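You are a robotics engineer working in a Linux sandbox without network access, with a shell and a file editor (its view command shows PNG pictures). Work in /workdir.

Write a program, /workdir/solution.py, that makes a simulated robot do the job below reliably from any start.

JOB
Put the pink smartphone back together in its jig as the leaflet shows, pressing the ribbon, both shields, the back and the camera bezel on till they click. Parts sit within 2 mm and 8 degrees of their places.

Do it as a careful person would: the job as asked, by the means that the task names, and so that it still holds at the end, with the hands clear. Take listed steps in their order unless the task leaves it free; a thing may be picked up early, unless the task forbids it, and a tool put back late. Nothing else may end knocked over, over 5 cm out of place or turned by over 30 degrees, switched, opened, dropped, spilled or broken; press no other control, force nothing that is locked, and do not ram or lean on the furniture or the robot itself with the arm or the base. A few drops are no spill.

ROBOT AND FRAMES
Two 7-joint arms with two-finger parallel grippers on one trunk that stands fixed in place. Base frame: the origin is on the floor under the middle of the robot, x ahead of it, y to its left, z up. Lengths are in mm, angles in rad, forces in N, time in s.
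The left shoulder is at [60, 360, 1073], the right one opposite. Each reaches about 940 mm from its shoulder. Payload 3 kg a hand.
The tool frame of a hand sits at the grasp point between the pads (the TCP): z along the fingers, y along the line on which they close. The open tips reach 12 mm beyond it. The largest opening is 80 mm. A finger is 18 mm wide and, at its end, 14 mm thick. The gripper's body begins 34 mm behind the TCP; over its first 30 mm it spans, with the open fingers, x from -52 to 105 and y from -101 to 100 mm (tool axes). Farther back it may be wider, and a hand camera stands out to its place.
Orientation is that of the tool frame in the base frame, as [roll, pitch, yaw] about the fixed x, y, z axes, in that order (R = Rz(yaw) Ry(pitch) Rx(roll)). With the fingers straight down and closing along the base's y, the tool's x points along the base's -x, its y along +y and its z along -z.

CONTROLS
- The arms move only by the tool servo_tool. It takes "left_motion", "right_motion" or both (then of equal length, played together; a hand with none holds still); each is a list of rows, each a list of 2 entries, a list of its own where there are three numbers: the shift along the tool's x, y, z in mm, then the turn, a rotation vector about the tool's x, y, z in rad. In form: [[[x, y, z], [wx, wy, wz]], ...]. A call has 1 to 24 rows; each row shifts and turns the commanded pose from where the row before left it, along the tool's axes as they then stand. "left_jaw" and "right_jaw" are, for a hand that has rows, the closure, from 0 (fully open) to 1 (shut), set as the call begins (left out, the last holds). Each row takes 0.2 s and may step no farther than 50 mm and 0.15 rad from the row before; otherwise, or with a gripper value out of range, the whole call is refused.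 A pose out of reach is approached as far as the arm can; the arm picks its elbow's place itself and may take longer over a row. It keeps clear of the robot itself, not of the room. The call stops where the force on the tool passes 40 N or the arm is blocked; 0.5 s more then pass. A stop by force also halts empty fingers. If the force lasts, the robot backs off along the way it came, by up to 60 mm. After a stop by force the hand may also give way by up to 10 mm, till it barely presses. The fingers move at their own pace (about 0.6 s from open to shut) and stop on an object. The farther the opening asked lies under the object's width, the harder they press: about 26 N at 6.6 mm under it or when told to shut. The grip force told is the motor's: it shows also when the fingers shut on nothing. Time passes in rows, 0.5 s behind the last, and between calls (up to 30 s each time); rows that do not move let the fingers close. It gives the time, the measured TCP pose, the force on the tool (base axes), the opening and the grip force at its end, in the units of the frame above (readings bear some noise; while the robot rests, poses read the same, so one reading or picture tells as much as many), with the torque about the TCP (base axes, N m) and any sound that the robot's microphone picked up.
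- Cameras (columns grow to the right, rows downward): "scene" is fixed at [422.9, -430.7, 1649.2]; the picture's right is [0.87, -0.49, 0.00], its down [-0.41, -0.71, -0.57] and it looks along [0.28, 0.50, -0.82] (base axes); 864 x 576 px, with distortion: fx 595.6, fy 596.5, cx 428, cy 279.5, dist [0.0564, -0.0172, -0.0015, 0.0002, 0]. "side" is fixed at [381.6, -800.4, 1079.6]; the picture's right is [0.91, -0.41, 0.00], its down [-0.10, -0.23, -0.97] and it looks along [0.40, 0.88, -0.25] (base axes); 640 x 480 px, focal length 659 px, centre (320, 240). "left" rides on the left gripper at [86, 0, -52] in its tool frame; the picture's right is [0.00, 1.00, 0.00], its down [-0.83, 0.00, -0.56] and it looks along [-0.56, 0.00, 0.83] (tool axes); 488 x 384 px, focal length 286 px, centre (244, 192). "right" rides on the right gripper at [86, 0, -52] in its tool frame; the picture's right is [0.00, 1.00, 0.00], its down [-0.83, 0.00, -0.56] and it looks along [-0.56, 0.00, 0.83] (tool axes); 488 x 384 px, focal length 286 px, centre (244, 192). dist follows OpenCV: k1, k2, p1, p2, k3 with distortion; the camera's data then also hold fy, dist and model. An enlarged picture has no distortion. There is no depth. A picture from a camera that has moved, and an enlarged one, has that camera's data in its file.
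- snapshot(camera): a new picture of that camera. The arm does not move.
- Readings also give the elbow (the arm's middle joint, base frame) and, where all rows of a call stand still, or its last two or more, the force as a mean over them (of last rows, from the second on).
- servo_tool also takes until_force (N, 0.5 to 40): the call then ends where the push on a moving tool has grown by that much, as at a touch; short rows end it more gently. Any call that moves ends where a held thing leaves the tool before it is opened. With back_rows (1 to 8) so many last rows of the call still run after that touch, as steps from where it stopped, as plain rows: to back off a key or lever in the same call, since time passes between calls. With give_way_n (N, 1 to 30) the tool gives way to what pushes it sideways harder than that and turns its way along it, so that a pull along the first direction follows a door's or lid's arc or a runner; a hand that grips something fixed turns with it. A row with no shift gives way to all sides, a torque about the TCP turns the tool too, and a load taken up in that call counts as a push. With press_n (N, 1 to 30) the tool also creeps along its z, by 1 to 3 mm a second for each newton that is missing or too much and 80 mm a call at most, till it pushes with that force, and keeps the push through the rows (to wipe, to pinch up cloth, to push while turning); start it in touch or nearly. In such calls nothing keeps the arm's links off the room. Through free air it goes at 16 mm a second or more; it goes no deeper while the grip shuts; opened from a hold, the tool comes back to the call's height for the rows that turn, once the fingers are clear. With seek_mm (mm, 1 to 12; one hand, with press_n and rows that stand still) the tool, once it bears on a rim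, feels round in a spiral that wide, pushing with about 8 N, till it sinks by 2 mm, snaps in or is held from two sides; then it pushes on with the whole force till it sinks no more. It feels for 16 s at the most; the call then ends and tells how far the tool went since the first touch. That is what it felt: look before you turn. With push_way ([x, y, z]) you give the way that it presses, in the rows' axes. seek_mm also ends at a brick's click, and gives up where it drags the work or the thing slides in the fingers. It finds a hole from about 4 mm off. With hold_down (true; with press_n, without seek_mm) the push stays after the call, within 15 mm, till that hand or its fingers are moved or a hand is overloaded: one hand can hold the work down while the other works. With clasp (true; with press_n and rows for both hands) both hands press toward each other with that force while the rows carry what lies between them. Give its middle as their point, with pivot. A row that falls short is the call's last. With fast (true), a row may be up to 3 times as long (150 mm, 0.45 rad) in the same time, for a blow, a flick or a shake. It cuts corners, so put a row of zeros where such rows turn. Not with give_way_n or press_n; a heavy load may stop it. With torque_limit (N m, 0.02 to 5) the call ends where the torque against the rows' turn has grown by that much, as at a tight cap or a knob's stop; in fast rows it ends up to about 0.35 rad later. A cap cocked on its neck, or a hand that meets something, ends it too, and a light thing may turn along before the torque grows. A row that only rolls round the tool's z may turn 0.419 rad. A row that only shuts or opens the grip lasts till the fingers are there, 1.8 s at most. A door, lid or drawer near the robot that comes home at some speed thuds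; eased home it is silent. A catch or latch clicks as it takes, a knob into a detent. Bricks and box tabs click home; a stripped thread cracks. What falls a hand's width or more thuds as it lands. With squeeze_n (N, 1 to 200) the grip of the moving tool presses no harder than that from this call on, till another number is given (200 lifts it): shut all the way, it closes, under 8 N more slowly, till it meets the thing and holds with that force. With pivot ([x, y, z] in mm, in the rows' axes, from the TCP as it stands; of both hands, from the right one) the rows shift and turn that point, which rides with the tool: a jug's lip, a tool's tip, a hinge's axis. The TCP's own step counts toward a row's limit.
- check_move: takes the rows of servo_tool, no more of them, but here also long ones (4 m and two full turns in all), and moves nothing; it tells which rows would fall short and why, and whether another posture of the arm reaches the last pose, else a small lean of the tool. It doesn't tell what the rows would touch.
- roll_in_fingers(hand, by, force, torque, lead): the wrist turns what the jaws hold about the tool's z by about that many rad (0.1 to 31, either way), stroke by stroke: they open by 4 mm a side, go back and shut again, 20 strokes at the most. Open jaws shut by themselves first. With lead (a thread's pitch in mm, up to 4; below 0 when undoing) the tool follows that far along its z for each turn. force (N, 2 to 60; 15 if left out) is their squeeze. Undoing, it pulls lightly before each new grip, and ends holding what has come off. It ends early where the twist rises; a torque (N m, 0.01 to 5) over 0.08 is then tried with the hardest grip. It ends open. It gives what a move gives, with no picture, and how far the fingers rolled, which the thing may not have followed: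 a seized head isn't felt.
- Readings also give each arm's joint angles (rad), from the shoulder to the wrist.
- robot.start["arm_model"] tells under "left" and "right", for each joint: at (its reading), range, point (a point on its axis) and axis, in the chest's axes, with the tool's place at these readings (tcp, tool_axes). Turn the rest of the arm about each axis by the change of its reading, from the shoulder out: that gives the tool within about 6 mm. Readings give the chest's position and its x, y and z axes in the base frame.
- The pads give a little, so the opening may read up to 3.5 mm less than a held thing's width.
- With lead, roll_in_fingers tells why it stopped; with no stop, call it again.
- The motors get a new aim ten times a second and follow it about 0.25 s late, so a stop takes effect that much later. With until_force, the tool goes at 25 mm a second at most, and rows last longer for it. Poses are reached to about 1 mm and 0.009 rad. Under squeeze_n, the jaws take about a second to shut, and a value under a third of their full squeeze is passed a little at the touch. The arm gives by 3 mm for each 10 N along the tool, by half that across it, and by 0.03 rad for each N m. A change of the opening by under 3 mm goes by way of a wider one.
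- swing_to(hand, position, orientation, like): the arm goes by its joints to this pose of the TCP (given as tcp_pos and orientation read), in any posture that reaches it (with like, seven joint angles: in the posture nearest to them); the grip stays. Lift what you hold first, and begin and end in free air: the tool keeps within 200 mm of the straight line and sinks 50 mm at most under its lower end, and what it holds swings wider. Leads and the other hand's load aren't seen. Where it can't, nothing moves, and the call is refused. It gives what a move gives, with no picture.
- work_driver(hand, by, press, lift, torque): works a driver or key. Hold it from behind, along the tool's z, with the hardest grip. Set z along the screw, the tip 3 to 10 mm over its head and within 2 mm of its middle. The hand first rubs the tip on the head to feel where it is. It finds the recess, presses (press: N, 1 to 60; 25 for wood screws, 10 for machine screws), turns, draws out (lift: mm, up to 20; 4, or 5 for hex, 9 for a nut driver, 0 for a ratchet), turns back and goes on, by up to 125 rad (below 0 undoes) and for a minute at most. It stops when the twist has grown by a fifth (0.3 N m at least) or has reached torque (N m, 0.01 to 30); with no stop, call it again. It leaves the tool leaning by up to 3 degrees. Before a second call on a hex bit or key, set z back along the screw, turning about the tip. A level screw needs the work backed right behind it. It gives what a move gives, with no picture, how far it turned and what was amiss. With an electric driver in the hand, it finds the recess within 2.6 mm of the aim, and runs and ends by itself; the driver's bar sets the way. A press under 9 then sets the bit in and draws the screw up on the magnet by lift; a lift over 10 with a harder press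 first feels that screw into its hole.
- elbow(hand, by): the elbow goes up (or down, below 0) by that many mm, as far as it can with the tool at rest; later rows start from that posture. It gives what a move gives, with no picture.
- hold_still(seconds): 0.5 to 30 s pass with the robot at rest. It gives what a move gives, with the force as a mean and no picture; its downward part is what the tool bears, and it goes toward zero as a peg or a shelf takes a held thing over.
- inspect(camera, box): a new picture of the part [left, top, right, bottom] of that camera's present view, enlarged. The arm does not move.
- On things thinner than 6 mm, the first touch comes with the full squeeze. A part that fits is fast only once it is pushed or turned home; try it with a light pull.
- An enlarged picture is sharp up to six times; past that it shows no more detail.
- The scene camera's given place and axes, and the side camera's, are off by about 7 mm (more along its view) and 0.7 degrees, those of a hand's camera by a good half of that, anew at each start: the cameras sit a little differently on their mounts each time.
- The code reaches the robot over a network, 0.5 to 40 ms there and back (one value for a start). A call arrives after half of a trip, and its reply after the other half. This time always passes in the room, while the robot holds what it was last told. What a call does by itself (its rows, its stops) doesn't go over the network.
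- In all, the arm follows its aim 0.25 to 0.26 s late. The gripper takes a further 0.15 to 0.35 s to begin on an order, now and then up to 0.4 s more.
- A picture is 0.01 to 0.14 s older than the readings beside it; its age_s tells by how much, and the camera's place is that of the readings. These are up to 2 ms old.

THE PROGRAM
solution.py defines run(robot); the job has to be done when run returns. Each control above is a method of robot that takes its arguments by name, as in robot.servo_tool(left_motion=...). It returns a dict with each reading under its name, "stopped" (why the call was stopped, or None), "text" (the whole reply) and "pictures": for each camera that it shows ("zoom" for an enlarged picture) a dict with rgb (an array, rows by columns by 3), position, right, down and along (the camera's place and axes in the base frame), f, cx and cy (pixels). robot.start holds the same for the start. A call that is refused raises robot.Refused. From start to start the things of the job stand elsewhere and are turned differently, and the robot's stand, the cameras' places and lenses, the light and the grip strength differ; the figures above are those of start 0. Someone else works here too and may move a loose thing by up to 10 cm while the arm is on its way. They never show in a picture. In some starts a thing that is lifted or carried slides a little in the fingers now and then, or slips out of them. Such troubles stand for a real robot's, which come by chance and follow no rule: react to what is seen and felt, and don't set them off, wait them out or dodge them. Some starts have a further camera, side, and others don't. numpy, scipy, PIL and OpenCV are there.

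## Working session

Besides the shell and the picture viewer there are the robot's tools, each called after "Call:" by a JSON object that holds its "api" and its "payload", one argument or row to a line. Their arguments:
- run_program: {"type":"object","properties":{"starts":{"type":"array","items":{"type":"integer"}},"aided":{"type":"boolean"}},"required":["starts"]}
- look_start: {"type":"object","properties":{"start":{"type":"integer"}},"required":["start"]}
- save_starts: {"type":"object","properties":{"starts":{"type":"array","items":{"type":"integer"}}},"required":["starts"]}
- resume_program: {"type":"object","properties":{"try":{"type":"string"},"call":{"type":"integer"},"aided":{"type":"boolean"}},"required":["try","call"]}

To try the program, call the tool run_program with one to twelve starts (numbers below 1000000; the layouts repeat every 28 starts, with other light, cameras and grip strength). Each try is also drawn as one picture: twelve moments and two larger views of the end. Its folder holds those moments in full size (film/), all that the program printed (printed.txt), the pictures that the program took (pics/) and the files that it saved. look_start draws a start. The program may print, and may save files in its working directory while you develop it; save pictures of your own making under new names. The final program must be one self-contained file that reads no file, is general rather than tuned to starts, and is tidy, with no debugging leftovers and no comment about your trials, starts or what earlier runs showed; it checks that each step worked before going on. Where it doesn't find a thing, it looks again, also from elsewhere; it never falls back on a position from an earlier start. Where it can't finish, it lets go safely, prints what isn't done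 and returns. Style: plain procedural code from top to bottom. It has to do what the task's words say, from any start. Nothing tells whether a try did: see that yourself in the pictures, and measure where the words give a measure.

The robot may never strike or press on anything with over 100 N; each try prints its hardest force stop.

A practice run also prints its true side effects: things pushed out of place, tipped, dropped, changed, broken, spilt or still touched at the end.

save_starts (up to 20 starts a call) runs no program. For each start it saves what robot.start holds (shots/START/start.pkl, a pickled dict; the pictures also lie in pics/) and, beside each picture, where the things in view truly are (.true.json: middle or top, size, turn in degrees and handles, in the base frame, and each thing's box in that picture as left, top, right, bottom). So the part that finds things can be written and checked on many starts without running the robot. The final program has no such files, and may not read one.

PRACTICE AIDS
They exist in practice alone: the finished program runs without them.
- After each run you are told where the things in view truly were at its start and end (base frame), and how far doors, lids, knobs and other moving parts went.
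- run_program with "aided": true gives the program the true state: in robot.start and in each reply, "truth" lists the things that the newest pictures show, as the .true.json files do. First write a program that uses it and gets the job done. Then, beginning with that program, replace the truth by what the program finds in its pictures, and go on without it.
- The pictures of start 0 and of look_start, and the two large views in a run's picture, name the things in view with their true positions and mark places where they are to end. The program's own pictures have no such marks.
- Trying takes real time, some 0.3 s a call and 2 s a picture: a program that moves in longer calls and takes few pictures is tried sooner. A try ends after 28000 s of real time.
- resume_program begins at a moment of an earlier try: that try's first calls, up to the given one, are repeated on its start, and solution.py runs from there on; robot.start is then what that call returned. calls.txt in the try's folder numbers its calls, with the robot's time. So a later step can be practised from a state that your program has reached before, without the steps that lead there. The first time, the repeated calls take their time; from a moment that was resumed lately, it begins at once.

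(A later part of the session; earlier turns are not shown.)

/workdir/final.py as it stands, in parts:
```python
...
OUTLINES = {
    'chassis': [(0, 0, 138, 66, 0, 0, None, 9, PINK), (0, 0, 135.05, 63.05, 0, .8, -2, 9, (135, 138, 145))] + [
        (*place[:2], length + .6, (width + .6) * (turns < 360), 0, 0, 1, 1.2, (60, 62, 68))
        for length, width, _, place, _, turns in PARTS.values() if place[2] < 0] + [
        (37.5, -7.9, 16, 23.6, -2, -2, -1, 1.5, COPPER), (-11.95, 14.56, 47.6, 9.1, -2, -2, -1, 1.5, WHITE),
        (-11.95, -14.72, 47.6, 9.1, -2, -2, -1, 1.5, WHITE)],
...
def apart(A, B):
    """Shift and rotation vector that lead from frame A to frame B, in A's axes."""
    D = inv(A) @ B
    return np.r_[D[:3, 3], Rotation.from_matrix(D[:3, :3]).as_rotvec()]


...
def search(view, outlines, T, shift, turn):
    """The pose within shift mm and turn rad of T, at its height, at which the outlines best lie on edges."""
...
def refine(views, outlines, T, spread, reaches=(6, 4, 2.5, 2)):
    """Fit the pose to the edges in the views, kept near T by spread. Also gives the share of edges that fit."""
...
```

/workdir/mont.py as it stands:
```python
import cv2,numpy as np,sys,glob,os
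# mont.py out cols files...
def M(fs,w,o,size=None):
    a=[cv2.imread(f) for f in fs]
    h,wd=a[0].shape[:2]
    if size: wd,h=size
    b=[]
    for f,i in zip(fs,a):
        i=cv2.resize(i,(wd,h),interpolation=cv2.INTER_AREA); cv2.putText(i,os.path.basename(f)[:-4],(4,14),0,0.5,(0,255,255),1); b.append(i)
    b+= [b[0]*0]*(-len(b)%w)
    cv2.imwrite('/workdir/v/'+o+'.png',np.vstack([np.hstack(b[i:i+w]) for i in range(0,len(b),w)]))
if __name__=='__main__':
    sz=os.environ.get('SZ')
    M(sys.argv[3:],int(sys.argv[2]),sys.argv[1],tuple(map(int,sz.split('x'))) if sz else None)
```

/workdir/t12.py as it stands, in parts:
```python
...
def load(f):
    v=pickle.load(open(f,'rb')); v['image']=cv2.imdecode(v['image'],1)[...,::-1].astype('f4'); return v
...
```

Call:
{"api": "run_program", "payload": {
  "starts": [37,40,24,56,57,58,59,60,61,64,66,69]
}}

```text
start 37: the program ran to its end; ended at 808 s after 568 calls; force stops 0; side effects: none; picture: runs/048_start37/film.png
truly, at the start (base frame, mm): blue logic board middle [853.0, 457.0, 754.0], turned -78.0 degrees; green socket board middle [867.0, 394.0, 754.0], turned -78.0 degrees; loudspeaker module middle [878.0, 342.0, 755.0], turned -78.0 degrees; large silver camera middle [791.0, 449.0, 756.0], turned -78.0 degrees; gold wide camera middle [804.0, 393.0, 756.0], turned -78.0 degrees; red earpiece middle [736.0, 437.0, 755.0], turned -78.0 degrees; coin motor middle [749.0, 381.0, 755.0], turned -78.0 degrees; silver flat battery middle [796.0, -146.0, 755.0], turned -77.0 degrees; orange ribbon strip middle [800.0, -224.0, 753.0], turned -77.0 degrees; steel upper shield middle [704.0, -168.0, 755.0], turned -77.0 degrees; black lower shield middle [678.0, -240.0, 755.0],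 turned -77.0 degrees; pink back shell middle [786.0, -313.0, 756.0], turned -77.0 degrees; camera bezel middle [762.0, 324.0, 754.0], turned -78.0 degrees; teal sorting board middle [757.0, -236.0, 748.0], turned -77.0 degrees; white sorting board middle [804.0, 393.0, 746.0], turned -78.0 degrees; pink phone chassis middle [765.0, 80.0, 757.0], turned -90.0 degrees
truly, at the end (base frame, mm): blue logic board middle [800.0, 72.0, 758.0], turned -90.0 degrees; green socket board middle [707.0, 82.0, 758.0], turned -90.0 degrees; loudspeaker module middle [708.0, 60.0, 759.0], turned -90.0 degrees; large silver camera middle [820.0, 101.0, 760.0], turned -90.0 degrees; gold wide camera middle [805.0, 101.0, 760.0], turned -90.0 degrees; red earpiece middle [823.0, 79.0, 759.0], turned -90.0 degrees; coin motor middle [707.0, 102.0, 759.0], turned -103.0 degrees; silver flat battery middle [751.0, 80.0, 759.0], turned -90.0 degrees; orange ribbon strip middle [751.0, 80.0, 761.0], turned -90.0 degrees; steel upper shield middle [807.0, 72.0, 761.0], turned -90.0 degrees; black lower shield middle [707.0, 80.0, 761.0], turned -91.0 degrees; pink back shell middle [763.0, 80.0, 761.0], turned -90.0 degrees; camera bezel middle [813.0, 101.0, 764.0], turned -90.0 degrees; teal sorting board middle [757.0, -236.0, 748.0], turned -77.0 degrees; white sorting board middle [804.0, 393.0, 746.0], turned -78.0 degrees
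The phone is together.
calls 568 pics 153 black :stopped in row 10 (left h black :find back:stopped in row 10 (right  back:find back:stopped in row 5 (right h back:find

start 40: the program ran to its end; ended at 753 s after 512 calls; force stops 0; side effects: none; picture: runs/048_start40/film.png
truly, at the start (base frame, mm): blue logic board middle [802.0, 467.0, 754.0], turned -53.0 degrees; green socket board middle [841.0, 416.0, 754.0], turned -53.0 degrees; loudspeaker module middle [873.0, 373.0, 755.0], turned -53.0 degrees; large silver camera middle [749.0, 434.0, 756.0], turned -53.0 degrees; gold wide camera middle [784.0, 388.0, 756.0], turned -53.0 degrees; red earpiece middle [704.0, 401.0, 755.0], turned -53.0 degrees; coin motor middle [739.0, 354.0, 755.0], turned -53.0 degrees; silver flat battery middle [865.0, -132.0, 755.0], turned -93.0 degrees; orange ribbon strip middle [848.0, -207.0, 753.0], turned -93.0 degrees; steel upper shield middle [771.0, -128.0, 755.0], turned -93.0 degrees; black lower shield middle [726.0, -190.0, 755.0], turned -93.0 degrees; pink back shell middle [810.0, -290.0, 756.0], turned -93.0 degrees; camera bezel middle [774.0, 308.0, 754.0], turned -53.0 degrees; pink phone chassis middle [765.0, 80.0, 757.0], turned -90.0 degrees; aluminium phone jig middle [765.0, 80.0, 749.0], turned -90.0 degrees; teal sorting board middle [803.0, -207.0, 748.0], turned -93.0 degrees
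truly, at the end (base frame, mm): blue logic board middle [801.0, 72.0, 758.0], turned -90.0 degrees; green socket board middle [708.0, 82.0, 758.0], turned -90.0 degrees; loudspeaker module middle [709.0, 60.0, 759.0], turned -90.0 degrees; large silver camera middle [820.0, 100.0, 760.0], turned -90.0 degrees; gold wide camera middle [805.0, 100.0, 760.0], turned -90.0 degrees; red earpiece middle [824.0, 79.0, 759.0], turned -90.0 degrees; coin motor middle [708.0, 103.0, 759.0], turned -94.0 degrees; silver flat battery middle [751.0, 80.0, 759.0], turned -90.0 degrees; orange ribbon strip middle [751.0, 80.0, 761.0], turned -90.0 degrees; steel upper shield middle [807.0, 72.0, 761.0], turned -90.0 degrees; black lower shield middle [708.0, 80.0, 761.0], turned -90.0 degrees; pink back shell middle [764.0, 80.0, 761.0], turned -90.0 degrees; camera bezel middle [814.0, 101.0, 764.0], turned -90.0 degrees; white sorting board middle [784.0, 388.0, 746.0], turned -53.0 degrees; teal sorting board middle [803.0, -207.0, 748.0], turned -93.0 degrees
The phone is together.
calls 512 pics 140

start 24: the program ran to its end; ended at 895 s after 655 calls; force stops 0; side effects: none; picture: runs/048_start24/film.png
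truly, at the start (base frame, mm): blue logic board middle [819.0, 329.0, 754.0], turned -102.0 degrees; green socket board middle [806.0, 267.0, 754.0], turned -102.0 degrees; loudspeaker module middle [794.0, 214.0, 755.0], turned -102.0 degrees; large silver camera middle [759.0, 348.0, 756.0], turned -102.0 degrees; gold wide camera middle [747.0, 291.0, 756.0], turned -102.0 degrees; red earpiece middle [705.0, 360.0, 755.0], turned -102.0 degrees; silver flat battery middle [806.0, -239.0, 755.0], turned -84.0 degrees; orange ribbon strip middle [800.0, -316.0, 753.0], turned -84.0 degrees; steel upper shield middle [712.0, -248.0, 755.0], turned -84.0 degrees; black lower shield middle [677.0, -316.0, 755.0], turned -84.0 degrees; pink back shell middle [774.0, -403.0, 756.0], turned -84.0 degrees; camera bezel middle [681.0, 246.0, 754.0], turned -102.0 degrees; pink phone chassis middle [765.0, -20.0, 757.0], turned -90.0 degrees; aluminium phone jig middle [765.0, -20.0, 749.0], turned -90.0 degrees; teal sorting board middle [756.0, -322.0, 748.0], turned -84.0 degrees; white sorting board middle [747.0, 291.0, 746.0], turned -102.0 degrees
truly, at the end (base frame, mm): blue logic board middle [801.0, -26.0, 758.0], turned -91.0 degrees; green socket board middle [708.0, -15.0, 758.0], turned -91.0 degrees; loudspeaker module middle [708.0, -37.0, 759.0], turned -91.0 degrees; large silver camera middle [821.0, 3.0, 760.0], turned -91.0 degrees; gold wide camera middle [806.0, 3.0, 760.0], turned -91.0 degrees; red earpiece middle [824.0, -19.0, 759.0], turned -91.0 degrees; silver flat battery middle [752.0, -17.0, 759.0], turned -91.0 degrees; orange ribbon strip middle [751.0, -17.0, 761.0], turned -91.0 degrees; steel upper shield middle [807.0, -26.0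, 761.0], turned -91.0 degrees; black lower shield middle [708.0, -17.0, 761.0], turned -90.0 degrees; pink back shell middle [764.0, -17.0, 761.0], turned -91.0 degrees; camera bezel middle [814.0, 3.0, 764.0], turned -91.0 degrees; white sorting board middle [747.0, 291.0, 746.0], turned -102.0 degrees; teal sorting board middle [756.0, -322.0, 748.0], turned -84.0 degrees
The phone is together.
calls 655 pics 146 unwind

start 56: the program ran to its end; ended at 823 s after 548 calls; force stops 0; side effects: none; picture: runs/048_start56/film.png
truly, at the start (base frame, mm): blue logic board middle [818.0, 368.0, 754.0], turned -111.0 degrees; green socket board middle [795.0, 308.0, 754.0], turned -111.0 degrees; loudspeaker module middle [775.0, 258.0, 755.0], turned -111.0 degrees; large silver camera middle [762.0, 396.0, 756.0], turned -111.0 degrees; gold wide camera middle [741.0, 342.0, 756.0], turned -111.0 degrees; red earpiece middle [710.0, 417.0, 755.0], turned -111.0 degrees; coin motor middle [689.0, 363.0, 755.0], turned -111.0 degrees; silver flat battery middle [837.0, -162.0, 755.0], turned -64.0 degrees; orange ribbon strip middle [858.0, -237.0, 753.0], turned -64.0 degrees; steel upper shield middle [753.0, -204.0, 755.0], turned -64.0 degrees; black lower shield middle [743.0, -280.0, 755.0], turned -64.0 degrees; pink back shell middle [864.0, -327.0, 756.0], turned -64.0 degrees; camera bezel middle [668.0, 309.0, 754.0], turned -111.0 degrees; white sorting board middle [741.0, 342.0, 746.0], turned -111.0 degrees; teal sorting board middle [819.0, -258.0, 748.0], turned -64.0 degrees
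truly, at the end (base frame, mm): blue logic board middle [852.0, 73.0, 758.0], turned -89.0 degrees; green socket board middle [759.0, 80.0, 758.0], turned -89.0 degrees; loudspeaker module middle [759.0, 58.0, 759.0], turned -89.0 degrees; large silver camera middle [871.0, 102.0, 760.0], turned -89.0 degrees; gold wide camera middle [856.0, 101.0, 760.0], turned -89.0 degrees; red earpiece middle [875.0, 80.0, 759.0], turned -89.0 degrees; coin motor middle [758.0, 101.0, 759.0], turned -100.0 degrees; silver flat battery middle [802.0, 80.0, 759.0], turned -89.0 degrees; orange ribbon strip middle [802.0, 80.0, 761.0], turned -89.0 degrees; steel upper shield middle [858.0, 73.0, 761.0], turned -89.0 degrees; black lower shield middle [759.0, 79.0, 761.0], turned -89.0 degrees; pink back shell middle [815.0, 80.0, 761.0], turned -88.0 degrees; camera bezel middle [864.0, 102.0, 764.0], turned -88.0 degrees; white sorting board middle [741.0, 342.0, 746.0], turned -111.0 degrees; teal sorting board middle [819.0, -258.0, 748.0], turned -64.0 degrees
The phone is together.
calls 548 pics 140 batter:stopped in row 9 (right h batter:find

start 57: the program ran to its end; ended at 890 s after 653 calls; force stops 0; side effects: none; picture: runs/048_start57/film.png
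truly, at the start (base frame, mm): blue logic board middle [756.0, 283.0, 754.0], turned -90.0 degrees; green socket board middle [755.0, 219.0, 754.0], turned -90.0 degrees; loudspeaker module middle [755.0, 165.0, 755.0], turned -90.0 degrees; large silver camera middle [694.0, 289.0, 756.0], turned -90.0 degrees; gold wide camera middle [694.0, 231.0, 756.0], turned -90.0 degrees; red earpiece middle [638.0, 290.0, 755.0], turned -90.0 degrees; coin motor middle [638.0, 231.0, 755.0], turned -90.0 degrees; silver flat battery middle [811.0, -158.0, 755.0], turned -91.0 degrees; orange ribbon strip middle [795.0, -234.0, 753.0], turned -91.0 degrees; steel upper shield middle [717.0, -156.0, 755.0], turned -91.0 degrees; black lower shield middle [674.0, -219.0, 755.0], turned -91.0 degrees; pink back shell middle [760.0, -317.0, 756.0], turned -91.0 degrees; camera bezel middle [637.0, 174.0, 754.0], turned -90.0 degrees; teal sorting board middle [751.0, -235.0, 748.0], turned -91.0 degrees; pink phone chassis middle [765.0, -20.0, 757.0], turned -90.0 degrees; aluminium phone jig middle [765.0, -20.0, 749.0], turned -90.0 degrees
truly, at the end (base frame, mm): blue logic board middle [802.0, -31.0, 758.0], turned -90.0 degrees; green socket board middle [709.0, -20.0, 758.0], turned -90.0 degrees; loudspeaker module middle [709.0, -42.0, 759.0], turned -90.0 degrees; large silver camera middle [822.0, -2.0, 760.0], turned -90.0 degrees; gold wide camera middle [807.0, -2.0, 760.0], turned -90.0 degrees; red earpiece middle [825.0, -24.0, 759.0], turned -90.0 degrees; coin motor middle [709.0, 1.0, 759.0], turned -91.0 degrees; silver flat battery middle [753.0, -23.0, 759.0], turned -90.0 degrees; orange ribbon strip middle [753.0, -22.0, 761.0], turned -90.0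 degrees; steel upper shield middle [808.0, -31.0, 761.0], turned -90.0 degrees; black lower shield middle [709.0, -22.0, 761.0], turned -90.0 degrees; pink back shell middle [765.0, -22.0, 761.0], turned -91.0 degrees; camera bezel middle [815.0, -2.0, 764.0], turned -91.0 degrees; white sorting board middle [694.0, 231.0, 746.0], turned -90.0 degrees; teal sorting board middle [751.0, -235.0, 748.0], turned -91.0 degrees
The phone is together.
calls 653 pics 143 unwind

start 58: the program ran to its end; ended at 812 s after 566 calls; force stops 0; side effects: none; picture: runs/048_start58/film.png
truly, at the start (base frame, mm): blue logic board middle [828.0, 347.0, 754.0], turned -125.0 degrees; green socket board middle [792.0, 295.0, 754.0], turned -125.0 degrees; loudspeaker module middle [761.0, 250.0, 755.0], turned -125.0 degrees; large silver camera middle [781.0, 387.0, 756.0], turned -125.0 degrees; gold wide camera middle [748.0, 340.0, 756.0], turned -125.0 degrees; small black camera middle [715.0, 292.0, 755.0], turned -125.0 degrees; red earpiece middle [735.0, 419.0, 755.0], turned -125.0 degrees; coin motor middle [702.0, 372.0, 755.0], turned -125.0 degrees; silver flat battery middle [853.0, -203.0, 755.0], turned -105.0 degrees; orange ribbon strip middle [820.0, -273.0, 753.0], turned -105.0 degrees; steel upper shield middle [762.0, -179.0, 755.0], turned -105.0 degrees; black lower shield middle [705.0, -230.0, 755.0], turned -105.0 degrees; pink back shell middle [765.0, -346.0, 756.0], turned -105.0 degrees; camera bezel middle [669.0, 324.0, 754.0], turned -125.0 degrees; teal sorting board middle [777.0, -264.0, 748.0], turned -105.0 degrees; pink phone chassis middle [765.0, 80.0, 757.0], turned -90.0 degrees
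truly, at the end (base frame, mm): blue logic board middle [801.0, 73.0, 758.0], turned -90.0 degrees; green socket board middle [708.0, 84.0, 758.0], turned -91.0 degrees; loudspeaker module middle [708.0, 62.0, 759.0], turned -90.0 degrees; large silver camera middle [821.0, 102.0, 760.0], turned -90.0 degrees; gold wide camera middle [806.0, 102.0, 760.0], turned -90.0 degrees; silver flat battery middle [752.0, 82.0, 759.0], turned -90.0 degrees; orange ribbon strip middle [752.0, 82.0, 761.0], turned -90.0 degrees; steel upper shield middle [808.0, 74.0, 761.0], turned -91.0 degrees; black lower shield middle [708.0, 82.0, 761.0], turned -91.0 degrees; pink back shell middle [764.0, 82.0, 761.0], turned -90.0 degrees; camera bezel middle [814.0, 102.0, 764.0], turned -91.0 degrees; white sorting board middle [748.0, 340.0, 746.0], turned -125.0 degrees; teal sorting board middle [777.0, -264.0, 748.0], turned -105.0 degrees
The phone is together.
calls 566 pics 140

start 59: the program ran to its end; ended at 783 s after 531 calls; force stops 0; side effects: none; picture: runs/048_start59/film.png
truly, at the start (base frame, mm): blue logic board middle [851.0, 279.0, 754.0], turned -116.0 degrees; green socket board middle [822.0, 222.0, 754.0], turned -116.0 degrees; loudspeaker module middle [799.0, 173.0, 755.0], turned -116.0 degrees; large silver camera middle [798.0, 312.0, 756.0], turned -116.0 degrees; gold wide camera middle [772.0, 260.0, 756.0], turned -116.0 degrees; silver flat battery middle [821.0, -233.0, 755.0], turned -109.0 degrees; orange ribbon strip middle [783.0, -300.0, 753.0], turned -109.0 degrees; steel upper shield middle [732.0, -202.0, 755.0], turned -109.0 degrees; black lower shield middle [672.0, -250.0, 755.0], turned -109.0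 degrees; pink back shell middle [724.0, -369.0, 756.0], turned -109.0 degrees; camera bezel middle [696.0, 233.0, 754.0], turned -116.0 degrees; teal sorting board middle [741.0, -288.0, 748.0], turned -109.0 degrees; pink phone chassis middle [765.0, 30.0, 757.0], turned -90.0 degrees; aluminium phone jig middle [765.0, 30.0, 749.0], turned -90.0 degrees
truly, at the end (base frame, mm): blue logic board middle [801.0, 19.0, 758.0], turned -92.0 degrees; green socket board middle [708.0, 31.0, 758.0], turned -92.0 degrees; loudspeaker module middle [708.0, 9.0, 759.0], turned -92.0 degrees; silver flat battery middle [751.0, 28.0, 759.0], turned -92.0 degrees; orange ribbon strip middle [751.0, 28.0, 761.0], turned -92.0 degrees; steel upper shield middle [807.0, 19.0, 761.0], turned -92.0 degrees; black lower shield middle [708.0, 29.0, 761.0], turned -92.0 degrees; pink back shell middle [764.0, 28.0, 761.0], turned -92.0 degrees; camera bezel middle [814.0, 47.0, 764.0], turned -93.0 degrees; teal sorting board middle [741.0, -288.0, 748.0], turned -109.0 degrees; white sorting board middle [772.0, 260.0, 746.0], turned -116.0 degrees
The phone is together.
calls 531 pics 145

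start 60: the program ran to its end; ended at 778 s after 519 calls; force stops 0; side effects: none; picture: runs/048_start60/film.png
truly, at the start (base frame, mm): blue logic board middle [814.0, 425.0, 754.0], turned -101.0 degrees; green socket board middle [802.0, 362.0, 754.0], turned -101.0 degrees; loudspeaker module middle [792.0, 309.0, 755.0], turned -101.0 degrees; large silver camera middle [755.0, 443.0, 756.0], turned -101.0 degrees; silver flat battery middle [788.0, -113.0, 755.0], turned -87.0 degrees; orange ribbon strip middle [779.0, -190.0, 753.0], turned -87.0 degrees; steel upper shield middle [695.0, -118.0, 755.0], turned -87.0 degrees; black lower shield middle [656.0, -185.0, 755.0], turned -87.0 degrees; pink back shell middle [750.0, -276.0, 756.0], turned -87.0 degrees; camera bezel middle [678.0, 339.0, 754.0], turned -101.0 degrees; teal sorting board middle [735.0, -194.0, 748.0], turned -87.0 degrees; pink phone chassis middle [765.0, 80.0, 757.0], turned -90.0 degrees; aluminium phone jig middle [765.0, 80.0, 749.0], turned -90.0 degrees
truly, at the end (base frame, mm): blue logic board middle [803.0, 72.0, 758.0], turned -90.0 degrees; silver flat battery middle [754.0, 81.0, 759.0], turned -90.0 degrees; orange ribbon strip middle [754.0, 80.0, 761.0], turned -90.0 degrees; steel upper shield middle [810.0, 72.0, 761.0], turned -90.0 degrees; black lower shield middle [711.0, 80.0, 761.0], turned -90.0 degrees; pink back shell middle [766.0, 80.0, 761.0], turned -90.0 degrees; camera bezel middle [816.0, 101.0, 764.0], turned -91.0 degrees; white sorting board middle [744.0, 386.0, 746.0], turned -101.0 degrees; teal sorting board middle [735.0, -194.0, 748.0], turned -87.0 degrees
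The phone is together.
calls 519 pics 139 earpie:nudge

start 61: the program ran to its end; ended at 542 s after 368 calls; force stops 0; side effects: none; picture: runs/048_start61/film.png
truly, at the start (base frame, mm): blue logic board middle [777.0, 418.0, 754.0], turned -91.0 degrees; green socket board middle [776.0, 354.0, 754.0], turned -91.0 degrees; loudspeaker module middle [775.0, 300.0, 755.0], turned -91.0 degrees; large silver camera middle [715.0, 425.0, 756.0], turned -91.0 degrees; gold wide camera middle [714.0, 367.0, 756.0], turned -91.0 degrees; small black camera middle [713.0, 309.0, 755.0], turned -91.0 degrees; red earpiece middle [659.0, 426.0, 755.0], turned -91.0 degrees; coin motor middle [658.0, 368.0, 755.0], turned -91.0 degrees; silver flat battery middle [817.0, -98.0, 755.0], turned -98.0 degrees; orange ribbon strip middle [793.0, -171.0, 753.0], turned -98.0 degrees; steel upper shield middle [724.0, -85.0, 755.0], turned -98.0 degrees; black lower shield middle [673.0, -142.0, 755.0], turned -98.0 degrees; pink back shell middle [747.0, -250.0, 756.0], turned -98.0 degrees; camera bezel middle [657.0, 310.0, 754.0], turned -91.0 degrees; white sorting board middle [714.0, 367.0, 746.0], turned -91.0 degrees; teal sorting board middle [749.0, -167.0, 748.0], turned -98.0 degrees
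truly, at the end (base frame, mm): blue logic board middle [851.0, 70.0, 758.0], turned -90.0 degrees; green socket board middle [758.0, 80.0, 758.0], turned -90.0 degrees; loudspeaker module middle [759.0, 58.0, 759.0], turned -90.0 degrees; large silver camera middle [871.0, 98.0, 760.0], turned -90.0 degrees; gold wide camera middle [856.0, 99.0, 760.0], turned -90.0 degrees; small black camera middle [874.0, 58.0, 759.0], turned -90.0 degrees; red earpiece middle [874.0, 77.0, 759.0], turned -90.0 degrees; coin motor middle [670.0, 367.0, 748.0], turned -100.0 degrees; silver flat battery middle [817.0, -98.0, 755.0], turned -98.0 degrees; orange ribbon strip middle [793.0, -171.0, 753.0], turned -98.0 degrees; steel upper shield middle [724.0, -85.0, 755.0], turned -98.0 degrees; black lower shield middle [673.0, -142.0, 755.0], turned -98.0 degrees; pink back shell middle [747.0, -250.0, 756.0], turned -98.0 degrees; camera bezel middle [657.0, 310.0, 754.0], turned -91.0 degrees; white sorting board middle [714.0, 367.0, 746.0], turned -91.0 degrees; teal sorting board middle [749.0, -167.0, 748.0], turned -98.0 degrees
Not done: the coin motor is not to be found; the coin motor is not fitted; the battery is not fitted; the ribbon is not fitted; the lower shield is not fitted; the upper shield is not fitted; the back is not fitted; the bezel is not fitted
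calls 368 pics 126 coin m:find

start 64: the program ran to its end; ended at 813 s after 576 calls; force stops 0; side effects: none; picture: runs/048_start64/film.png
truly, at the start (base frame, mm): blue logic board middle [830.0, 302.0, 754.0], turned -76.0 degrees; green socket board middle [845.0, 240.0, 754.0], turned -76.0 degrees; loudspeaker module middle [858.0, 188.0, 755.0], turned -76.0 degrees; large silver camera middle [768.0, 293.0, 756.0], turned -76.0 degrees; gold wide camera middle [782.0, 237.0, 756.0], turned -76.0 degrees; small black camera middle [796.0, 181.0, 755.0], turned -76.0 degrees; red earpiece middle [714.0, 280.0, 755.0], turned -76.0 degrees; coin motor middle [728.0, 224.0, 755.0], turned -76.0 degrees; silver flat battery middle [854.0, -236.0, 755.0], turned -82.0 degrees; orange ribbon strip middle [850.0, -313.0, 753.0], turned -82.0 degrees; steel upper shield middle [761.0, -249.0, 755.0], turned -82.0 degrees; black lower shield middle [728.0, -318.0, 755.0], turned -82.0 degrees; pink back shell middle [828.0, -401.0, 756.0], turned -82.0 degrees; camera bezel middle [742.0, 167.0, 754.0], turned -76.0 degrees; white sorting board middle [782.0, 237.0, 746.0], turned -76.0 degrees
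truly, at the end (base frame, mm): blue logic board middle [801.0, -28.0, 758.0], turned -90.0 degrees; green socket board middle [708.0, -18.0, 758.0], turned -90.0 degrees; loudspeaker module middle [708.0, -40.0, 759.0], turned -90.0 degrees; large silver camera middle [821.0, 0.0, 760.0], turned -90.0 degrees; gold wide camera middle [806.0, 0.0, 760.0], turned -90.0 degrees; red earpiece middle [824.0, -21.0, 759.0], turned -90.0 degrees; coin motor middle [708.0, 2.0, 759.0], turned -34.0 degrees; silver flat battery middle [752.0, -20.0, 759.0], turned -90.0 degrees; orange ribbon strip middle [752.0, -20.0, 761.0], turned -90.0 degrees; steel upper shield middle [808.0, -28.0, 761.0], turned -90.0 degrees; black lower shield middle [708.0, -20.0, 761.0], turned -90.0 degrees; pink back shell middle [764.0, -20.0, 761.0], turned -90.0 degrees; camera bezel middle [814.0, 1.0, 764.0], turned -91.0 degrees; white sorting board middle [782.0, 237.0, 746.0], turned -76.0 degrees; teal sorting board middle [807.0, -321.0, 748.0], turned -82.0 degrees
The phone is together.
calls 576 pics 141 unwind

start 66: the program ran to its end; ended at 842 s after 581 calls; force stops 0; side effects: none; picture: runs/048_start66/film.png
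truly, at the start (base frame, mm): blue logic board middle [847.0, 361.0, 754.0], turned -95.0 degrees; green socket board middle [842.0, 298.0, 754.0], turned -95.0 degrees; loudspeaker module middle [837.0, 244.0, 755.0], turned -95.0 degrees; large silver camera middle [785.0, 372.0, 756.0], turned -95.0 degrees; gold wide camera middle [781.0, 314.0, 756.0], turned -95.0 degrees; small black camera middle [776.0, 257.0, 755.0], turned -95.0 degrees; red earpiece middle [730.0, 377.0, 755.0], turned -95.0 degrees; coin motor middle [725.0, 319.0, 755.0], turned -95.0 degrees; silver flat battery middle [766.0, -251.0, 755.0], turned -88.0 degrees; orange ribbon strip middle [754.0, -328.0, 753.0], turned -88.0 degrees; steel upper shield middle [672.0, -254.0, 755.0], turned -88.0 degrees; black lower shield middle [632.0, -319.0, 755.0], turned -88.0 degrees; pink back shell middle [722.0, -413.0, 756.0], turned -88.0 degrees; camera bezel middle [720.0, 261.0, 754.0], turned -95.0 degrees; white sorting board middle [781.0, 314.0, 746.0], turned -95.0 degrees; teal sorting board middle [710.0, -331.0, 748.0], turned -88.0 degrees
truly, at the end (base frame, mm): blue logic board middle [800.0, -27.0, 758.0], turned -90.0 degrees; green socket board middle [707.0, -18.0, 758.0], turned -90.0 degrees; loudspeaker module middle [707.0, -40.0, 759.0], turned -90.0 degrees; large silver camera middle [820.0, 1.0, 760.0], turned -90.0 degrees; gold wide camera middle [805.0, 1.0, 760.0], turned -90.0 degrees; small black camera middle [823.0, -39.0, 759.0], turned -90.0 degrees; red earpiece middle [823.0, -20.0, 759.0], turned -90.0 degrees; coin motor middle [707.0, 3.0, 759.0], turned -101.0 degrees; silver flat battery middle [751.0, -20.0, 759.0], turned -90.0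 degrees; orange ribbon strip middle [750.0, -20.0, 761.0], turned -90.0 degrees; steel upper shield middle [806.0, -28.0, 761.0], turned -90.0 degrees; black lower shield middle [707.0, -20.0, 761.0], turned -90.0 degrees; pink back shell middle [763.0, -20.0, 761.0], turned -90.0 degrees; camera bezel middle [813.0, 1.0, 764.0], turned -90.0 degrees; teal sorting board middle [710.0, -331.0, 748.0], turned -88.0 degrees; white sorting board middle [781.0, 314.0, 746.0], turned -95.0 degrees
The phone is together.
calls 581 pics 142 unwind

start 69: the program ran to its end; ended at 790 s after 535 calls; force stops 0; side effects: none; picture: runs/048_start69/film.png
truly, at the start (base frame, mm): blue logic board middle [823.0, 235.0, 754.0], turned -112.0 degrees; green socket board middle [799.0, 176.0, 754.0], turned -112.0 degrees; loudspeaker module middle [778.0, 126.0, 755.0], turned -112.0 degrees; large silver camera middle [768.0, 265.0, 756.0], turned -112.0 degrees; gold wide camera middle [746.0, 211.0, 756.0], turned -112.0 degrees; small black camera middle [724.0, 157.0, 755.0], turned -112.0 degrees; red earpiece middle [717.0, 286.0, 755.0], turned -112.0 degrees; coin motor middle [694.0, 232.0, 755.0], turned -112.0 degrees; silver flat battery middle [847.0, -175.0, 755.0], turned -99.0 degrees; orange ribbon strip middle [822.0, -248.0, 753.0], turned -99.0 degrees; steel upper shield middle [754.0, -161.0, 755.0], turned -99.0 degrees; black lower shield middle [703.0, -218.0, 755.0], turned -99.0 degrees; pink back shell middle [776.0, -326.0, 756.0], turned -99.0 degrees; camera bezel middle [672.0, 179.0, 754.0], turned -112.0 degrees; teal sorting board middle [778.0, -243.0, 748.0], turned -99.0 degrees; pink phone chassis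 middle [765.0, -20.0, 757.0], turned -90.0 degrees
truly, at the end (base frame, mm): blue logic board middle [793.0, -27.0, 758.0], turned -89.0 degrees; green socket board middle [701.0, -19.0, 758.0], turned -89.0 degrees; loudspeaker module middle [701.0, -40.0, 759.0], turned -89.0 degrees; large silver camera middle [813.0, 2.0, 760.0], turned -89.0 degrees; gold wide camera middle [798.0, 2.0, 760.0], turned -89.0 degrees; small black camera middle [816.0, -38.0, 759.0], turned -89.0 degrees; red earpiece middle [816.0, -19.0, 759.0], turned -89.0 degrees; coin motor middle [700.0, 2.0, 759.0], turned -78.0 degrees; silver flat battery middle [744.0, -20.0, 759.0], turned -89.0 degrees; orange ribbon strip middle [744.0, -20.0, 761.0], turned -89.0 degrees; steel upper shield middle [800.0, -27.0, 761.0], turned -90.0 degrees; black lower shield middle [700.0, -20.0, 761.0], turned -87.0 degrees; pink back shell middle [756.0, -19.0, 761.0], turned -89.0 degrees; camera bezel middle [806.0, 2.0, 764.0], turned -89.0 degrees; white sorting board middle [746.0, 211.0, 746.0], turned -112.0 degrees; teal sorting board middle [778.0, -243.0, 748.0], turned -99.0 degrees
The phone is together.
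calls 535 pics 139 unwind
```

```bash
cd /workdir && sed -n '/== coin/,$p' runs/048_start61/log.txt | cut -c1-230 | head -90; ls runs/048_start61 | grep coinmo | grep jpg | head -60
```

```text
 385 c280  == coin motor
 390 c282 ... recognise n088 (<657.7 367.6 752.6 y-0.0> 0.94) None
 392 c285 ... measure n089 (<657.8 367.5 753.1 y-1.0> 0.93)
 392 c285 .. examine (<657.9 367.5 753.1 y-1.0> 10 0.99)
 395 c287 .. settle 1 [-0.13 0.21 -0.36 | -0.0 0.1 0.0] 
 402 c291 . grasp False w 20.00 0.30 0.33
 403 c293 ... recognise n091 (None 0) 
 403 c293 .. examine None
 407 c298 .. survey 657.87 367.47
 407 c298 .. sightings coin motor
 410 c303 .. survey 790 350
 410 c303 .. sightings coin motor
 412 c308 .. survey 700 230
 412 c308 .. sightings coin motor <721.6 52.7 753.1 y0.0> <715.7 51.5 753.1 y0.0> <739.6 75.6 753.1 y0.0> <715.7 87.5 753.1 y0.0>
 415 c310 ... recognise n104 (<716.2 52.8 741.2 y0.0> 0.40) None
 415 c310 .. examine None
 417 c312 ... recognise n105 (<714.1 52.6 746.8 y8.6> 0.38) None
 417 c312 .. examine None
 420 c314 ... recognise n106 (<736.0 77.2 753.5 y-0.0> 0.32) None
 420 c314 .. examine None
 422 c316 ... recognise n107 (<715.3 72.1 753.2 y-8.6> 0.44) None
 422 c316 .. examine None
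 427 c321 .. survey 697.87 287.47
 427 c321 .. sightings coin motor
 429 c326 .. survey 670 100
 429 c326 .. sightings coin motor <643.5 -63.5 753.1 y0.0> <647.2 -39.3 753.1 y0.0> <645.3 -51.7 753.1 y0.0> <651.3 -22.9 753.1 y0.0> <722.1 53.5 753.1 y0.0>
 433 c328 ... recognise n116 (<645.8 -71.9 759.4 y8.6> 0.32) None
 433 c328 .. examine None
 435 c330 ... recognise n117 (<654.8 -27.9 753.1 y0.0> 0.29) None
 435 c330 .. examine None
 438 c332 ... recognise n118 (<655.5 -28.5 753.2 y0.0> 0.31) None
 438 c332 .. examine None
 440 c334 ... recognise n119 (<653.6 -27.2 753.0 y0.0> 0.35) None
 440 c334 .. examine None
 443 c336 ... recognise n120 (<717.0 52.7 747.4 y-0.0> 0.40) None
 443 c336 .. examine None
 446 c338 .. sight_phone n121 [0.12 0.49 0.01 | -0.0 0.0 -0.0] 0.97
 446 c338 . find_phone left <688.8 80.1 759.1 y-0.0> 127.36
 460 c341 . !  stopped in row 8 (left hand): the force on the tool changed by as much as was asked; the c <605.8 79.5 757.0 y89.9> w 0.00 F (0.10 0.10 -0.20) 
 468 c345 .. sight_phone n122 [1.15 -0.03 -0.02 | 0.0 -0.0 -0.2] 0.96
 468 c345 . find_phone left <708.9 80.0 759.1 y-0.2> 127.36
 482 c348 . !  stopped in row 10 (left hand): the force on the tool changed by as much as was asked; the  <630.3 79.5 756.8 y89.9> w 0.20 F (-0.40 0.80 0.10) 
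 490 c352 .. sight_phone n123 [3.54 -0.41 -0.01 | 0.0 -0.0 -0.1] 0.96
 490 c352 . find_phone left <735.8 79.6 759.1 y-0.3> 107.23
 506 c355 . !  stopped in row 16 (left hand): the force on the tool changed by as much as was asked; the  <681.3 80.8 757.1 y89.9> w 0.10 F (-0.30 0.00 -0.30) 
 514 c359 .. sight_phone n124 [2.79 -0.70 -0.00 | 0.0 0.0 0.0] 0.98
 514 c359 . find_phone left <786.1 78.9 759.1 y-0.3> 80.34
 536 c366 .. sight_phone n125 [-1.28 -0.94 -0.02 | -0.0 -0.0 -0.2] 0.95
 536 c366 . find_phone left <813.9 77.9 759.1 y-0.4> 30.08
 536 c366  push_jig_back left <813.9 77.9 759.1 y-0.4> 2.26
n088_coinmo_examine.jpg
n089_coinmo_examine.jpg
n090_coinmo_grasp.jpg
n091_coinmo_examine.jpg
n092_coinmo_survey.jpg
n093_coinmo_survey.jpg
n094_coinmo_survey.jpg
n095_coinmo_survey.jpg
n096_coinmo_survey.jpg
n097_coinmo_survey.jpg
n098_coinmo_survey.jpg
n099_coinmo_survey.jpg
n100_coinmo_survey.jpg
n101_coinmo_survey.jpg
n102_coinmo_survey.jpg
n103_coinmo_survey.jpg
n104_coinmo_examine.jpg
n105_coinmo_examine.jpg
n106_coinmo_examine.jpg
n107_coinmo_examine.jpg
n108_coinmo_survey.jpg
n109_coinmo_survey.jpg
n110_coinmo_survey.jpg
n111_coinmo_survey.jpg
n112_coinmo_survey.jpg
n113_coinmo_survey.jpg
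n114_coinmo_survey.jpg
n115_coinmo_survey.jpg
n116_coinmo_examine.jpg
n117_coinmo_examine.jpg
n118_coinmo_examine.jpg
n119_coinmo_examine.jpg
n120_coinmo_examine.jpg
n121_coinmo_find_ph.jpg
n122_coinmo_find_ph.jpg
n123_coinmo_find_ph.jpg
n124_coinmo_find_ph.jpg
n125_coinmo_find_ph.jpg
```

```bash
cd /workdir && D=runs/048_start61; SZ=488x384 python3 mont.py a 3 $D/n088*.jpg $D/n089*.jpg $D/n090*.jpg $D/n091*.jpg $D/n092*.jpg $D/n093*.jpg; sed -n 283,293p $D/calls.txt | cut -c1-400
```

```text
283 390.6 s check_move
284 392.1 s servo_tool
285 392.1 s inspect
286 393.9 s servo_tool
287 394.8 s servo_tool
288 398.6 s servo_tool
289 398.6 s inspect
290 400.2 s servo_tool
291 401.9 s servo_tool
292 403.4 s servo_tool
293 403.4 s inspect
```

View /workdir/v/a.png

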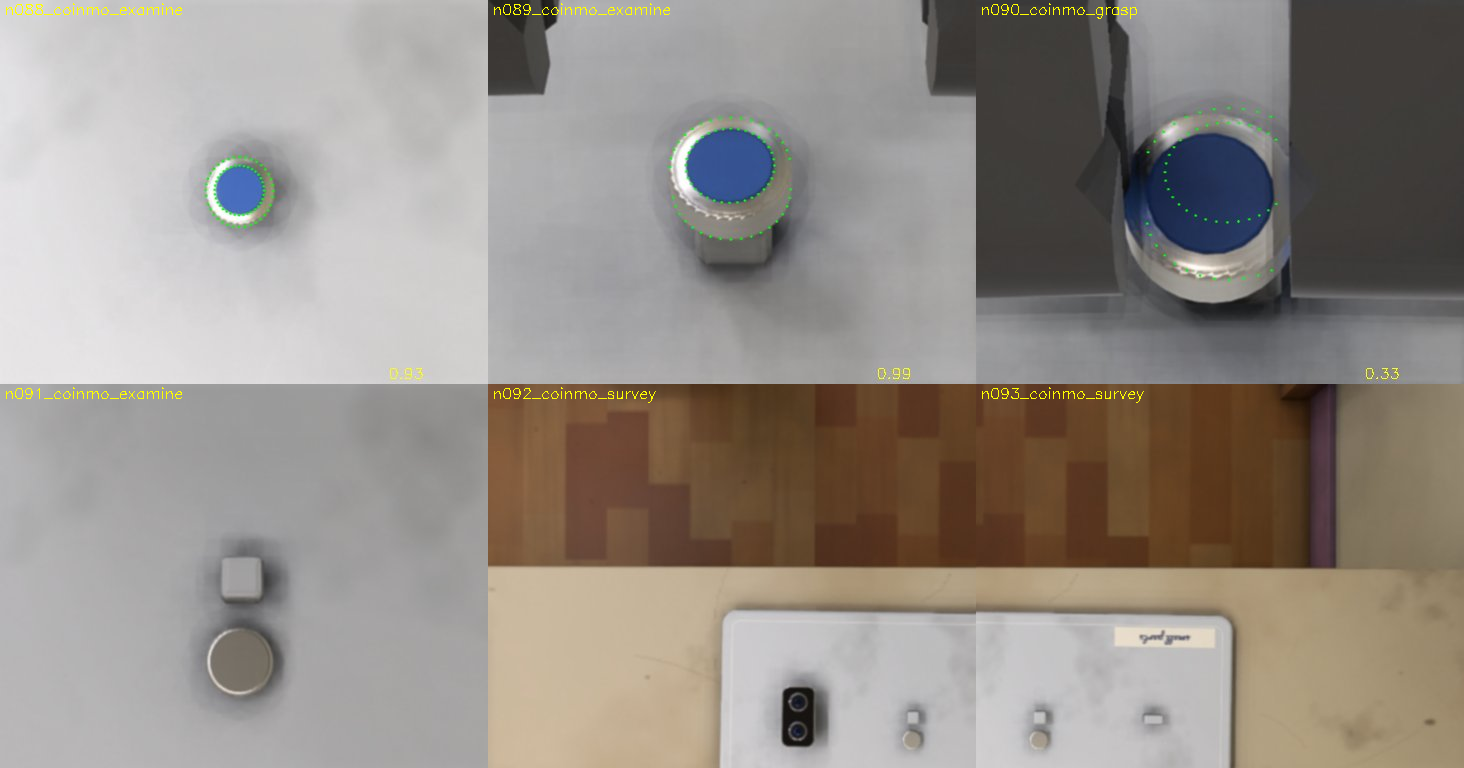

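```bash
cd /workdir && cat t13.py | head -30; grep -h -A7 '== coin' runs/04[468]_start*/log.txt | grep -E 'grasp' | cut -c1-120
```

```text
import sys,glob,pickle,re,numpy as np,cv2
import final
from final import *
from t12 import load
names=list(PARTS)
def insp(vs,name,outlines):
    now.update(phone=vs[-1]['state']['phone'],fitted=names[:names.index(name)])
    length, width, _, (_, _, depth) = PARTS[name][:4]
    views=[(v,v['fits']['chassis'][2]) for v in vs]; now['phone']=views[-1][1]
    x, y = length / 2 + .3, width / 2 + .3
    rim = [(place(name) @ frame(turn=(0, 0, k * np.pi / 2)), ((x, y)[k % 2], -99, -1), (99, 99, 1.9)) for k in range(4) if depth < 0]
    views = [dict(view, eye=now['phone'] @ inv(phone) @ view['eye'], screens=view['screens'] + rim + bodies(name, 'back')) for view, phone in views]
    T, share = measure(views[::-1], outlines, place(name), 4, .2)
    st=[]
    for v in views:
        pts,pix,nor,con=contour(v,outlines,T)
        st.append(np.median(edges(v,pix,nor,con,2)[1]) if len(pts)>3 else 0)
    return apart(place(name),T),share,st
if __name__=='__main__':
    name='black camera'
    for d in sorted(glob.glob('runs/044*')+glob.glob('runs/046*')):
        out=d[5:].ljust(12)
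        for tag in ('blackc','earpie'):
            fs=sorted(glob.glob(f'{d}/n*_{tag}_inspect.pkl'))[-2:]
            if len(fs)<2: out+=' '*70; continue
            vs=[load(f) for f in fs]
            for con in (1,0):
                o=[(*OUTLINES[name][1][:6],con,*OUTLINES[name][1][7:])]
                e,s,st=insp(vs,name,o); out+=' | %4.1f z%5.2f s%.2f %4.1f %4.1f'%(norm(e[:2]),e[2],s,*st)
        print(out)
 431 c326 . grasp [0.81 -0.01 -0.47 | -0.0 -0.4 -0.0] w 9.00 18.00 1.00
 388 c286 . grasp [-0.63 -0.02 -0.82 | 0.0 0.0 0.0] w 8.60 27.70 1.00
 429 c320 . grasp [0.26 -0.02 0.63 | 0.0 0.1 -0.0] w 8.50 22.70 0.96
 408 c306 . grasp [0.11 -0.07 0.52 | 0.0 0.2 -0.0] w 9.20 6.10 0.95
 400 c292 . grasp [-0.70 0.18 -0.55 | 0.0 0.4 -0.0] w 8.20 24.10 1.00
 447 c356 . grasp [0.04 0.02 0.16 | 0.0 0.3 -0.0] w 8.80 13.70 0.84
 362 c257 . grasp [0.32 0.06 -0.41 | 0.0 0.3 -0.0] w 8.80 21.50 0.93
 397 c293 . grasp [0.26 0.08 -0.08 | 0.0 0.3 -0.0] w 8.40 14.90 0.80
 380 c282 . grasp [-0.14 0.06 -0.10 | 0.0 0.6 -0.0] w 9.40 6.00 0.95
 426 c314 . grasp [0.42 -0.01 -0.56 | 0.0 -0.1 0.0] w 8.90 17.40 0.90
 415 c309 . grasp [0.15 -0.09 0.01 | -0.0 -0.0 0.0] w 9.30 4.30 0.97
 428 c332 . grasp [0.14 0.00 0.21 | 0.0 0.4 -0.0] w 9.10 14.40 0.98
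 404 c275 . grasp [0.04 -0.02 0.22 | -0.0 -0.1 0.0] w 9.20 8.60 1.00
 450 c351 . grasp [0.16 0.05 -0.31 | -0.0 0.2 0.0] w 9.10 12.00 0.84
 554 c437 . grasp False w 20.40 0.10 0.97
 407 c305 . grasp [-0.01 -0.04 -0.43 | -0.0 -0.1 -0.0] w 9.20 3.50 1.00
 400 c280 . grasp [-0.75 0.02 0.27 | 0.0 0.2 0.0] w 9.00 14.90 0.98
 406 c296 . grasp [-0.22 0.07 -0.56 | 0.0 0.1 0.0] w 9.40 6.30 1.00
 440 c321 . grasp [-0.16 -0.02 -0.02 | 0.0 0.4 -0.0] w 8.90 6.10 0.98
 427 c305 . grasp [-0.36 0.18 -0.21 | 0.0 0.4 -0.0] w 9.20 4.50 0.98
 429 c315 . grasp [-0.18 0.07 0.23 | -0.0 -0.1 0.0] w 8.60 16.00 1.00
 419 c307 . grasp [-0.35 -0.01 0.35 | 0.0 0.3 -0.0] w 9.30 7.00 0.98
 494 c388 . grasp [-0.51 0.11 -0.80 | -0.0 0.4 0.0] w 9.00 8.10 0.95
 414 c296 . grasp [-0.26 -0.02 0.10 | 0.0 -0.0 0.0] w 9.50 3.70 0.98
 397 c276 . grasp [-0.20 0.11 0.14 | 0.0 0.5 -0.0] w 8.80 8.70 1.00
 404 c286 . grasp [0.54 -0.15 0.07 | 0.0 0.1 -0.0] w 8.60 23.90 0.85
 463 c360 . grasp [-0.22 0.13 -0.00 | -0.0 0.0 0.0] w 8.60 12.30 1.00
 431 c315 . grasp [0.83 -0.08 -0.45 | 0.0 -0.0 0.0] w 9.30 7.90 0.98
 388 c271 . grasp [-0.27 0.03 0.06 | -0.0 0.5 0.0] w 9.20 7.10 0.98
 399 c265 . grasp [-0.50 0.07 -0.38 | 0.0 0.3 -0.0] w 8.30 22.90 0.96
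 402 c291 . grasp False w 20.00 0.30 0.33
 442 c333 . grasp [1.37 0.09 -0.33 | 0.0 0.6 -0.0] w 9.40 16.40 0.97
 437 c319 . grasp [-0.59 -0.12 -0.38 | -0.0 0.4 0.0] w 8.50 18.50 1.00
 418 c304 . grasp [-0.31 -0.12 -0.38 | -0.0 -0.2 -0.0] w 8.90 11.40 0.61
```

```bash
cd /workdir && grep -H 'grasp False' runs/04[0-9]_start*/log.txt | cut -c1-140; for p in logic gold silver earpiece black socket loudsp battery ribbon lower upper back bezel; do echo $p $(grep -h -A8 "== $p" runs/04[468]_start*/log.txt | grep -E ' grasp \[' | awk '{print $NF}' | sort -n | head -4 | tr '\n' ' '); done
```

```text
runs/044_start11/log.txt: 645 c475 . grasp False w 18.40 0.00 0.97
runs/044_start11/log.txt: 709 c514 . grasp False w 17.70 0.10 0.97
runs/044_start11/log.txt: 774 c554 . grasp False w 20.20 0.10 0.99
runs/044_start11/log.txt: 912 c643 . grasp False w 18.00 0.10 0.99
runs/044_start11/log.txt: 980 c686 . grasp False w 20.40 0.00 0.97
runs/044_start11/log.txt:1044 c727 . grasp False w 17.90 0.10 0.97
runs/044_start17/log.txt: 749 c591 . grasp False w 52.30 0.00 1.00
runs/044_start17/log.txt: 824 c636 . grasp False w 52.70 0.00 0.99
runs/044_start17/log.txt: 890 c678 . grasp False w 51.50 0.10 0.99
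runs/044_start17/log.txt: 974 c728 . grasp False w 52.40 0.00 0.97
runs/044_start17/log.txt:1058 c782 . grasp False w 52.40 0.10 0.99
runs/044_start17/log.txt:1125 c827 . grasp False w 52.10 0.10 0.99
runs/044_start17/log.txt:1193 c871 . grasp False w 52.20 0.10 0.98
runs/044_start17/log.txt:1263 c917 . grasp False w 51.50 0.00 0.99
runs/044_start23/log.txt: 334 c237 . grasp False w 35.80 0.00 0.95
runs/046_start11/log.txt: 632 c413 . grasp False w 67.60 0.00 0.96
runs/046_start24/log.txt: 554 c437 . grasp False w 20.40 0.10 0.97
runs/046_start24/log.txt: 569 c449 . grasp False w 19.90 0.10 0.86
runs/046_start24/log.txt: 589 c466 . grasp False w 18.10 0.10 0.83
runs/046_start46/log.txt: 686 c489 . grasp False w 74.20 0.10 1.00
runs/046_start46/log.txt: 694 c496 . grasp False w 73.90 0.10 1.00
runs/046_start46/log.txt: 708 c505 . grasp False w 76.10 0.10 1.00
runs/046_start46/log.txt: 722 c514 . grasp False w 75.80 0.10 1.00
runs/046_start46/log.txt: 735 c523 . grasp False w 76.20 0.10 1.00
runs/046_start46/log.txt: 748 c532 . grasp False w 76.30 0.00 1.00
runs/048_start61/log.txt: 402 c291 . grasp False w 20.00 0.30 0.33
logic 0.82 0.83 0.85 0.88
gold 0.77 0.78 0.78 0.79
silver 0.75 0.76 0.76 0.76
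earpiece 0.72 0.76 0.78 0.78
black 0.81 0.83 0.85 0.85
socket 0.83 0.84 0.85 0.85
loudsp 0.62 0.66 0.68 0.70
battery 0.91 0.95 0.95 0.96
ribbon 0.83 0.87 0.92 0.95
lower 0.81 0.86 0.86 0.88
upper 0.75 0.75 0.76 0.78
back 0.91 0.92 0.92 0.93
bezel 0.77 0.81 0.82 0.82
```

```bash
cd /workdir && cat t12.py | head -14; cat > t15.py <<'EOF'
import sys,glob,pickle,re,numpy as np,cv2
import final
from final import *
from t12 import load
np.set_printoptions(precision=2,suppress=True,linewidth=200)
for f in sorted(glob.glob('runs/048_start6[149]/n*coinmo_grasp.pkl')):
    v=load(f); name='coin motor'; T=v['fits'][name][2]; held=inv(v['tool'])@T
    print(f, v['fits'][name][3], held[:3,3])
    for sp in [(1,.15,.08,.002,.01,.002),(2,.5,1.5,.05,.4,.002),(2,1,1.5,.4,.4,.002)]:
        for g in (T, search(v,OUTLINES[name],T,4,0)):
            S,sh=refine([v],OUTLINES[name],g,sp,(14,10,6,4,2.5,2))
            e=apart(T,S); print('  ',e[:3],np.degrees(e[3:]),round(sh,2))
EOF
python3 t15.py; SZ=488x384 python3 mont.py a 3 runs/048_start6[0469]/n*coinmo_grasp.jpg runs/048_start5[78]/n*coinmo_grasp.jpg
```

```text
import sys,glob,pickle,re,numpy as np,cv2
from final import *
np.set_printoptions(precision=2,suppress=True,linewidth=200)
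def load(f):
    v=pickle.load(open(f,'rb')); v['image']=cv2.imdecode(v['image'],1)[...,::-1].astype('f4'); return v
OFF={'logic board':(62,52),'socket board':(62,-12),'loudspeaker':(62,-66),'silver camera':(0,58),'gold camera':(0,0),'black camera':(0,-58),'earpiece':(-56,58),'coin motor':(-56,0),'bezel':(-56,-58)}
def cases():
    for d in sorted(glob.glob('runs/036*')+glob.glob('runs/044*')+glob.glob('runs/046*')+glob.glob('runs/047*')+glob.glob('runs/048*')):
        t=open(d+'/log.txt').read()
        m=re.search(r'== logic board.*?examine \(<(\S+) (\S+) (\S+) y(\S+?)[ >]',t,re.S); x,y,z,a=map(float,m.groups())
        B=level(x,y,z,np.radians(a))@level(-62,-52,0)
        vs=[load(f) for f in sorted(glob.glob(d+'/n*__survey.pkl'))[:4]]
        yield d,vs,{n:B@level(*o,0) for n,o in OFF.items()}
if __name__=='__main__':
runs/048_start61/n090_coinmo_grasp.pkl 0.3269230769230769 [-5.06 -0.93 14.  ]
   [-0.03 -0.03 -0.  ] [ 0.   -0.05  0.  ] 0.33
   [ 1.59 -0.96 -0.  ] [ 0.    0.04 -0.  ] 0.42
   [ 0.45 -0.17  0.33] [ 0.58 -6.94  0.  ] 0.36
   [ 1.45 -1.01  0.83] [-1.09 13.48  0.  ] 0.96
   [ 0.25 -0.68  0.04] [-5.59 -6.96  0.  ] 0.48
   [ 1.45 -1.03  0.82] [-1.42 13.47 -0.  ] 0.96
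runs/048_start64/n084_coinmo_grasp.pkl 0.9661016949152542 [-5.48 -0.09 13.86]
   [-0.   -0.    0.02] [-0.    0.32  0.  ] 0.97
   [-0.   -0.    0.02] [-0.    0.32  0.  ] 0.97
   [ 0.38 -0.    0.47] [-0.1   0.07 -0.  ] 0.97
   [ 0.38 -0.    0.47] [-0.1   0.07 -0.  ] 0.97
   [ 0.38 -0.    0.47] [-0.11  0.07 -0.  ] 0.97
   [ 0.38 -0.    0.47] [-0.11  0.07 -0.  ] 0.97
runs/048_start69/n080_coinmo_grasp.pkl 0.6140350877192983 [-7.12  0.12 13.49]
   [ 0.01  0.   -0.  ] [-0.   -0.23 -0.  ] 0.65
   [ 0.01  0.   -0.  ] [-0.   -0.23 -0.  ] 0.65
   [-0.02  0.03 -0.32] [ 0.23 -2.99  0.  ] 0.93
   [-0.02  0.03 -0.32] [ 0.23 -2.99  0.  ] 0.93
   [-0.02  0.03 -0.32] [ 0.26 -3.   -0.  ] 0.93
   [-0.02  0.03 -0.32] [ 0.26 -3.   -0.  ] 0.93
```

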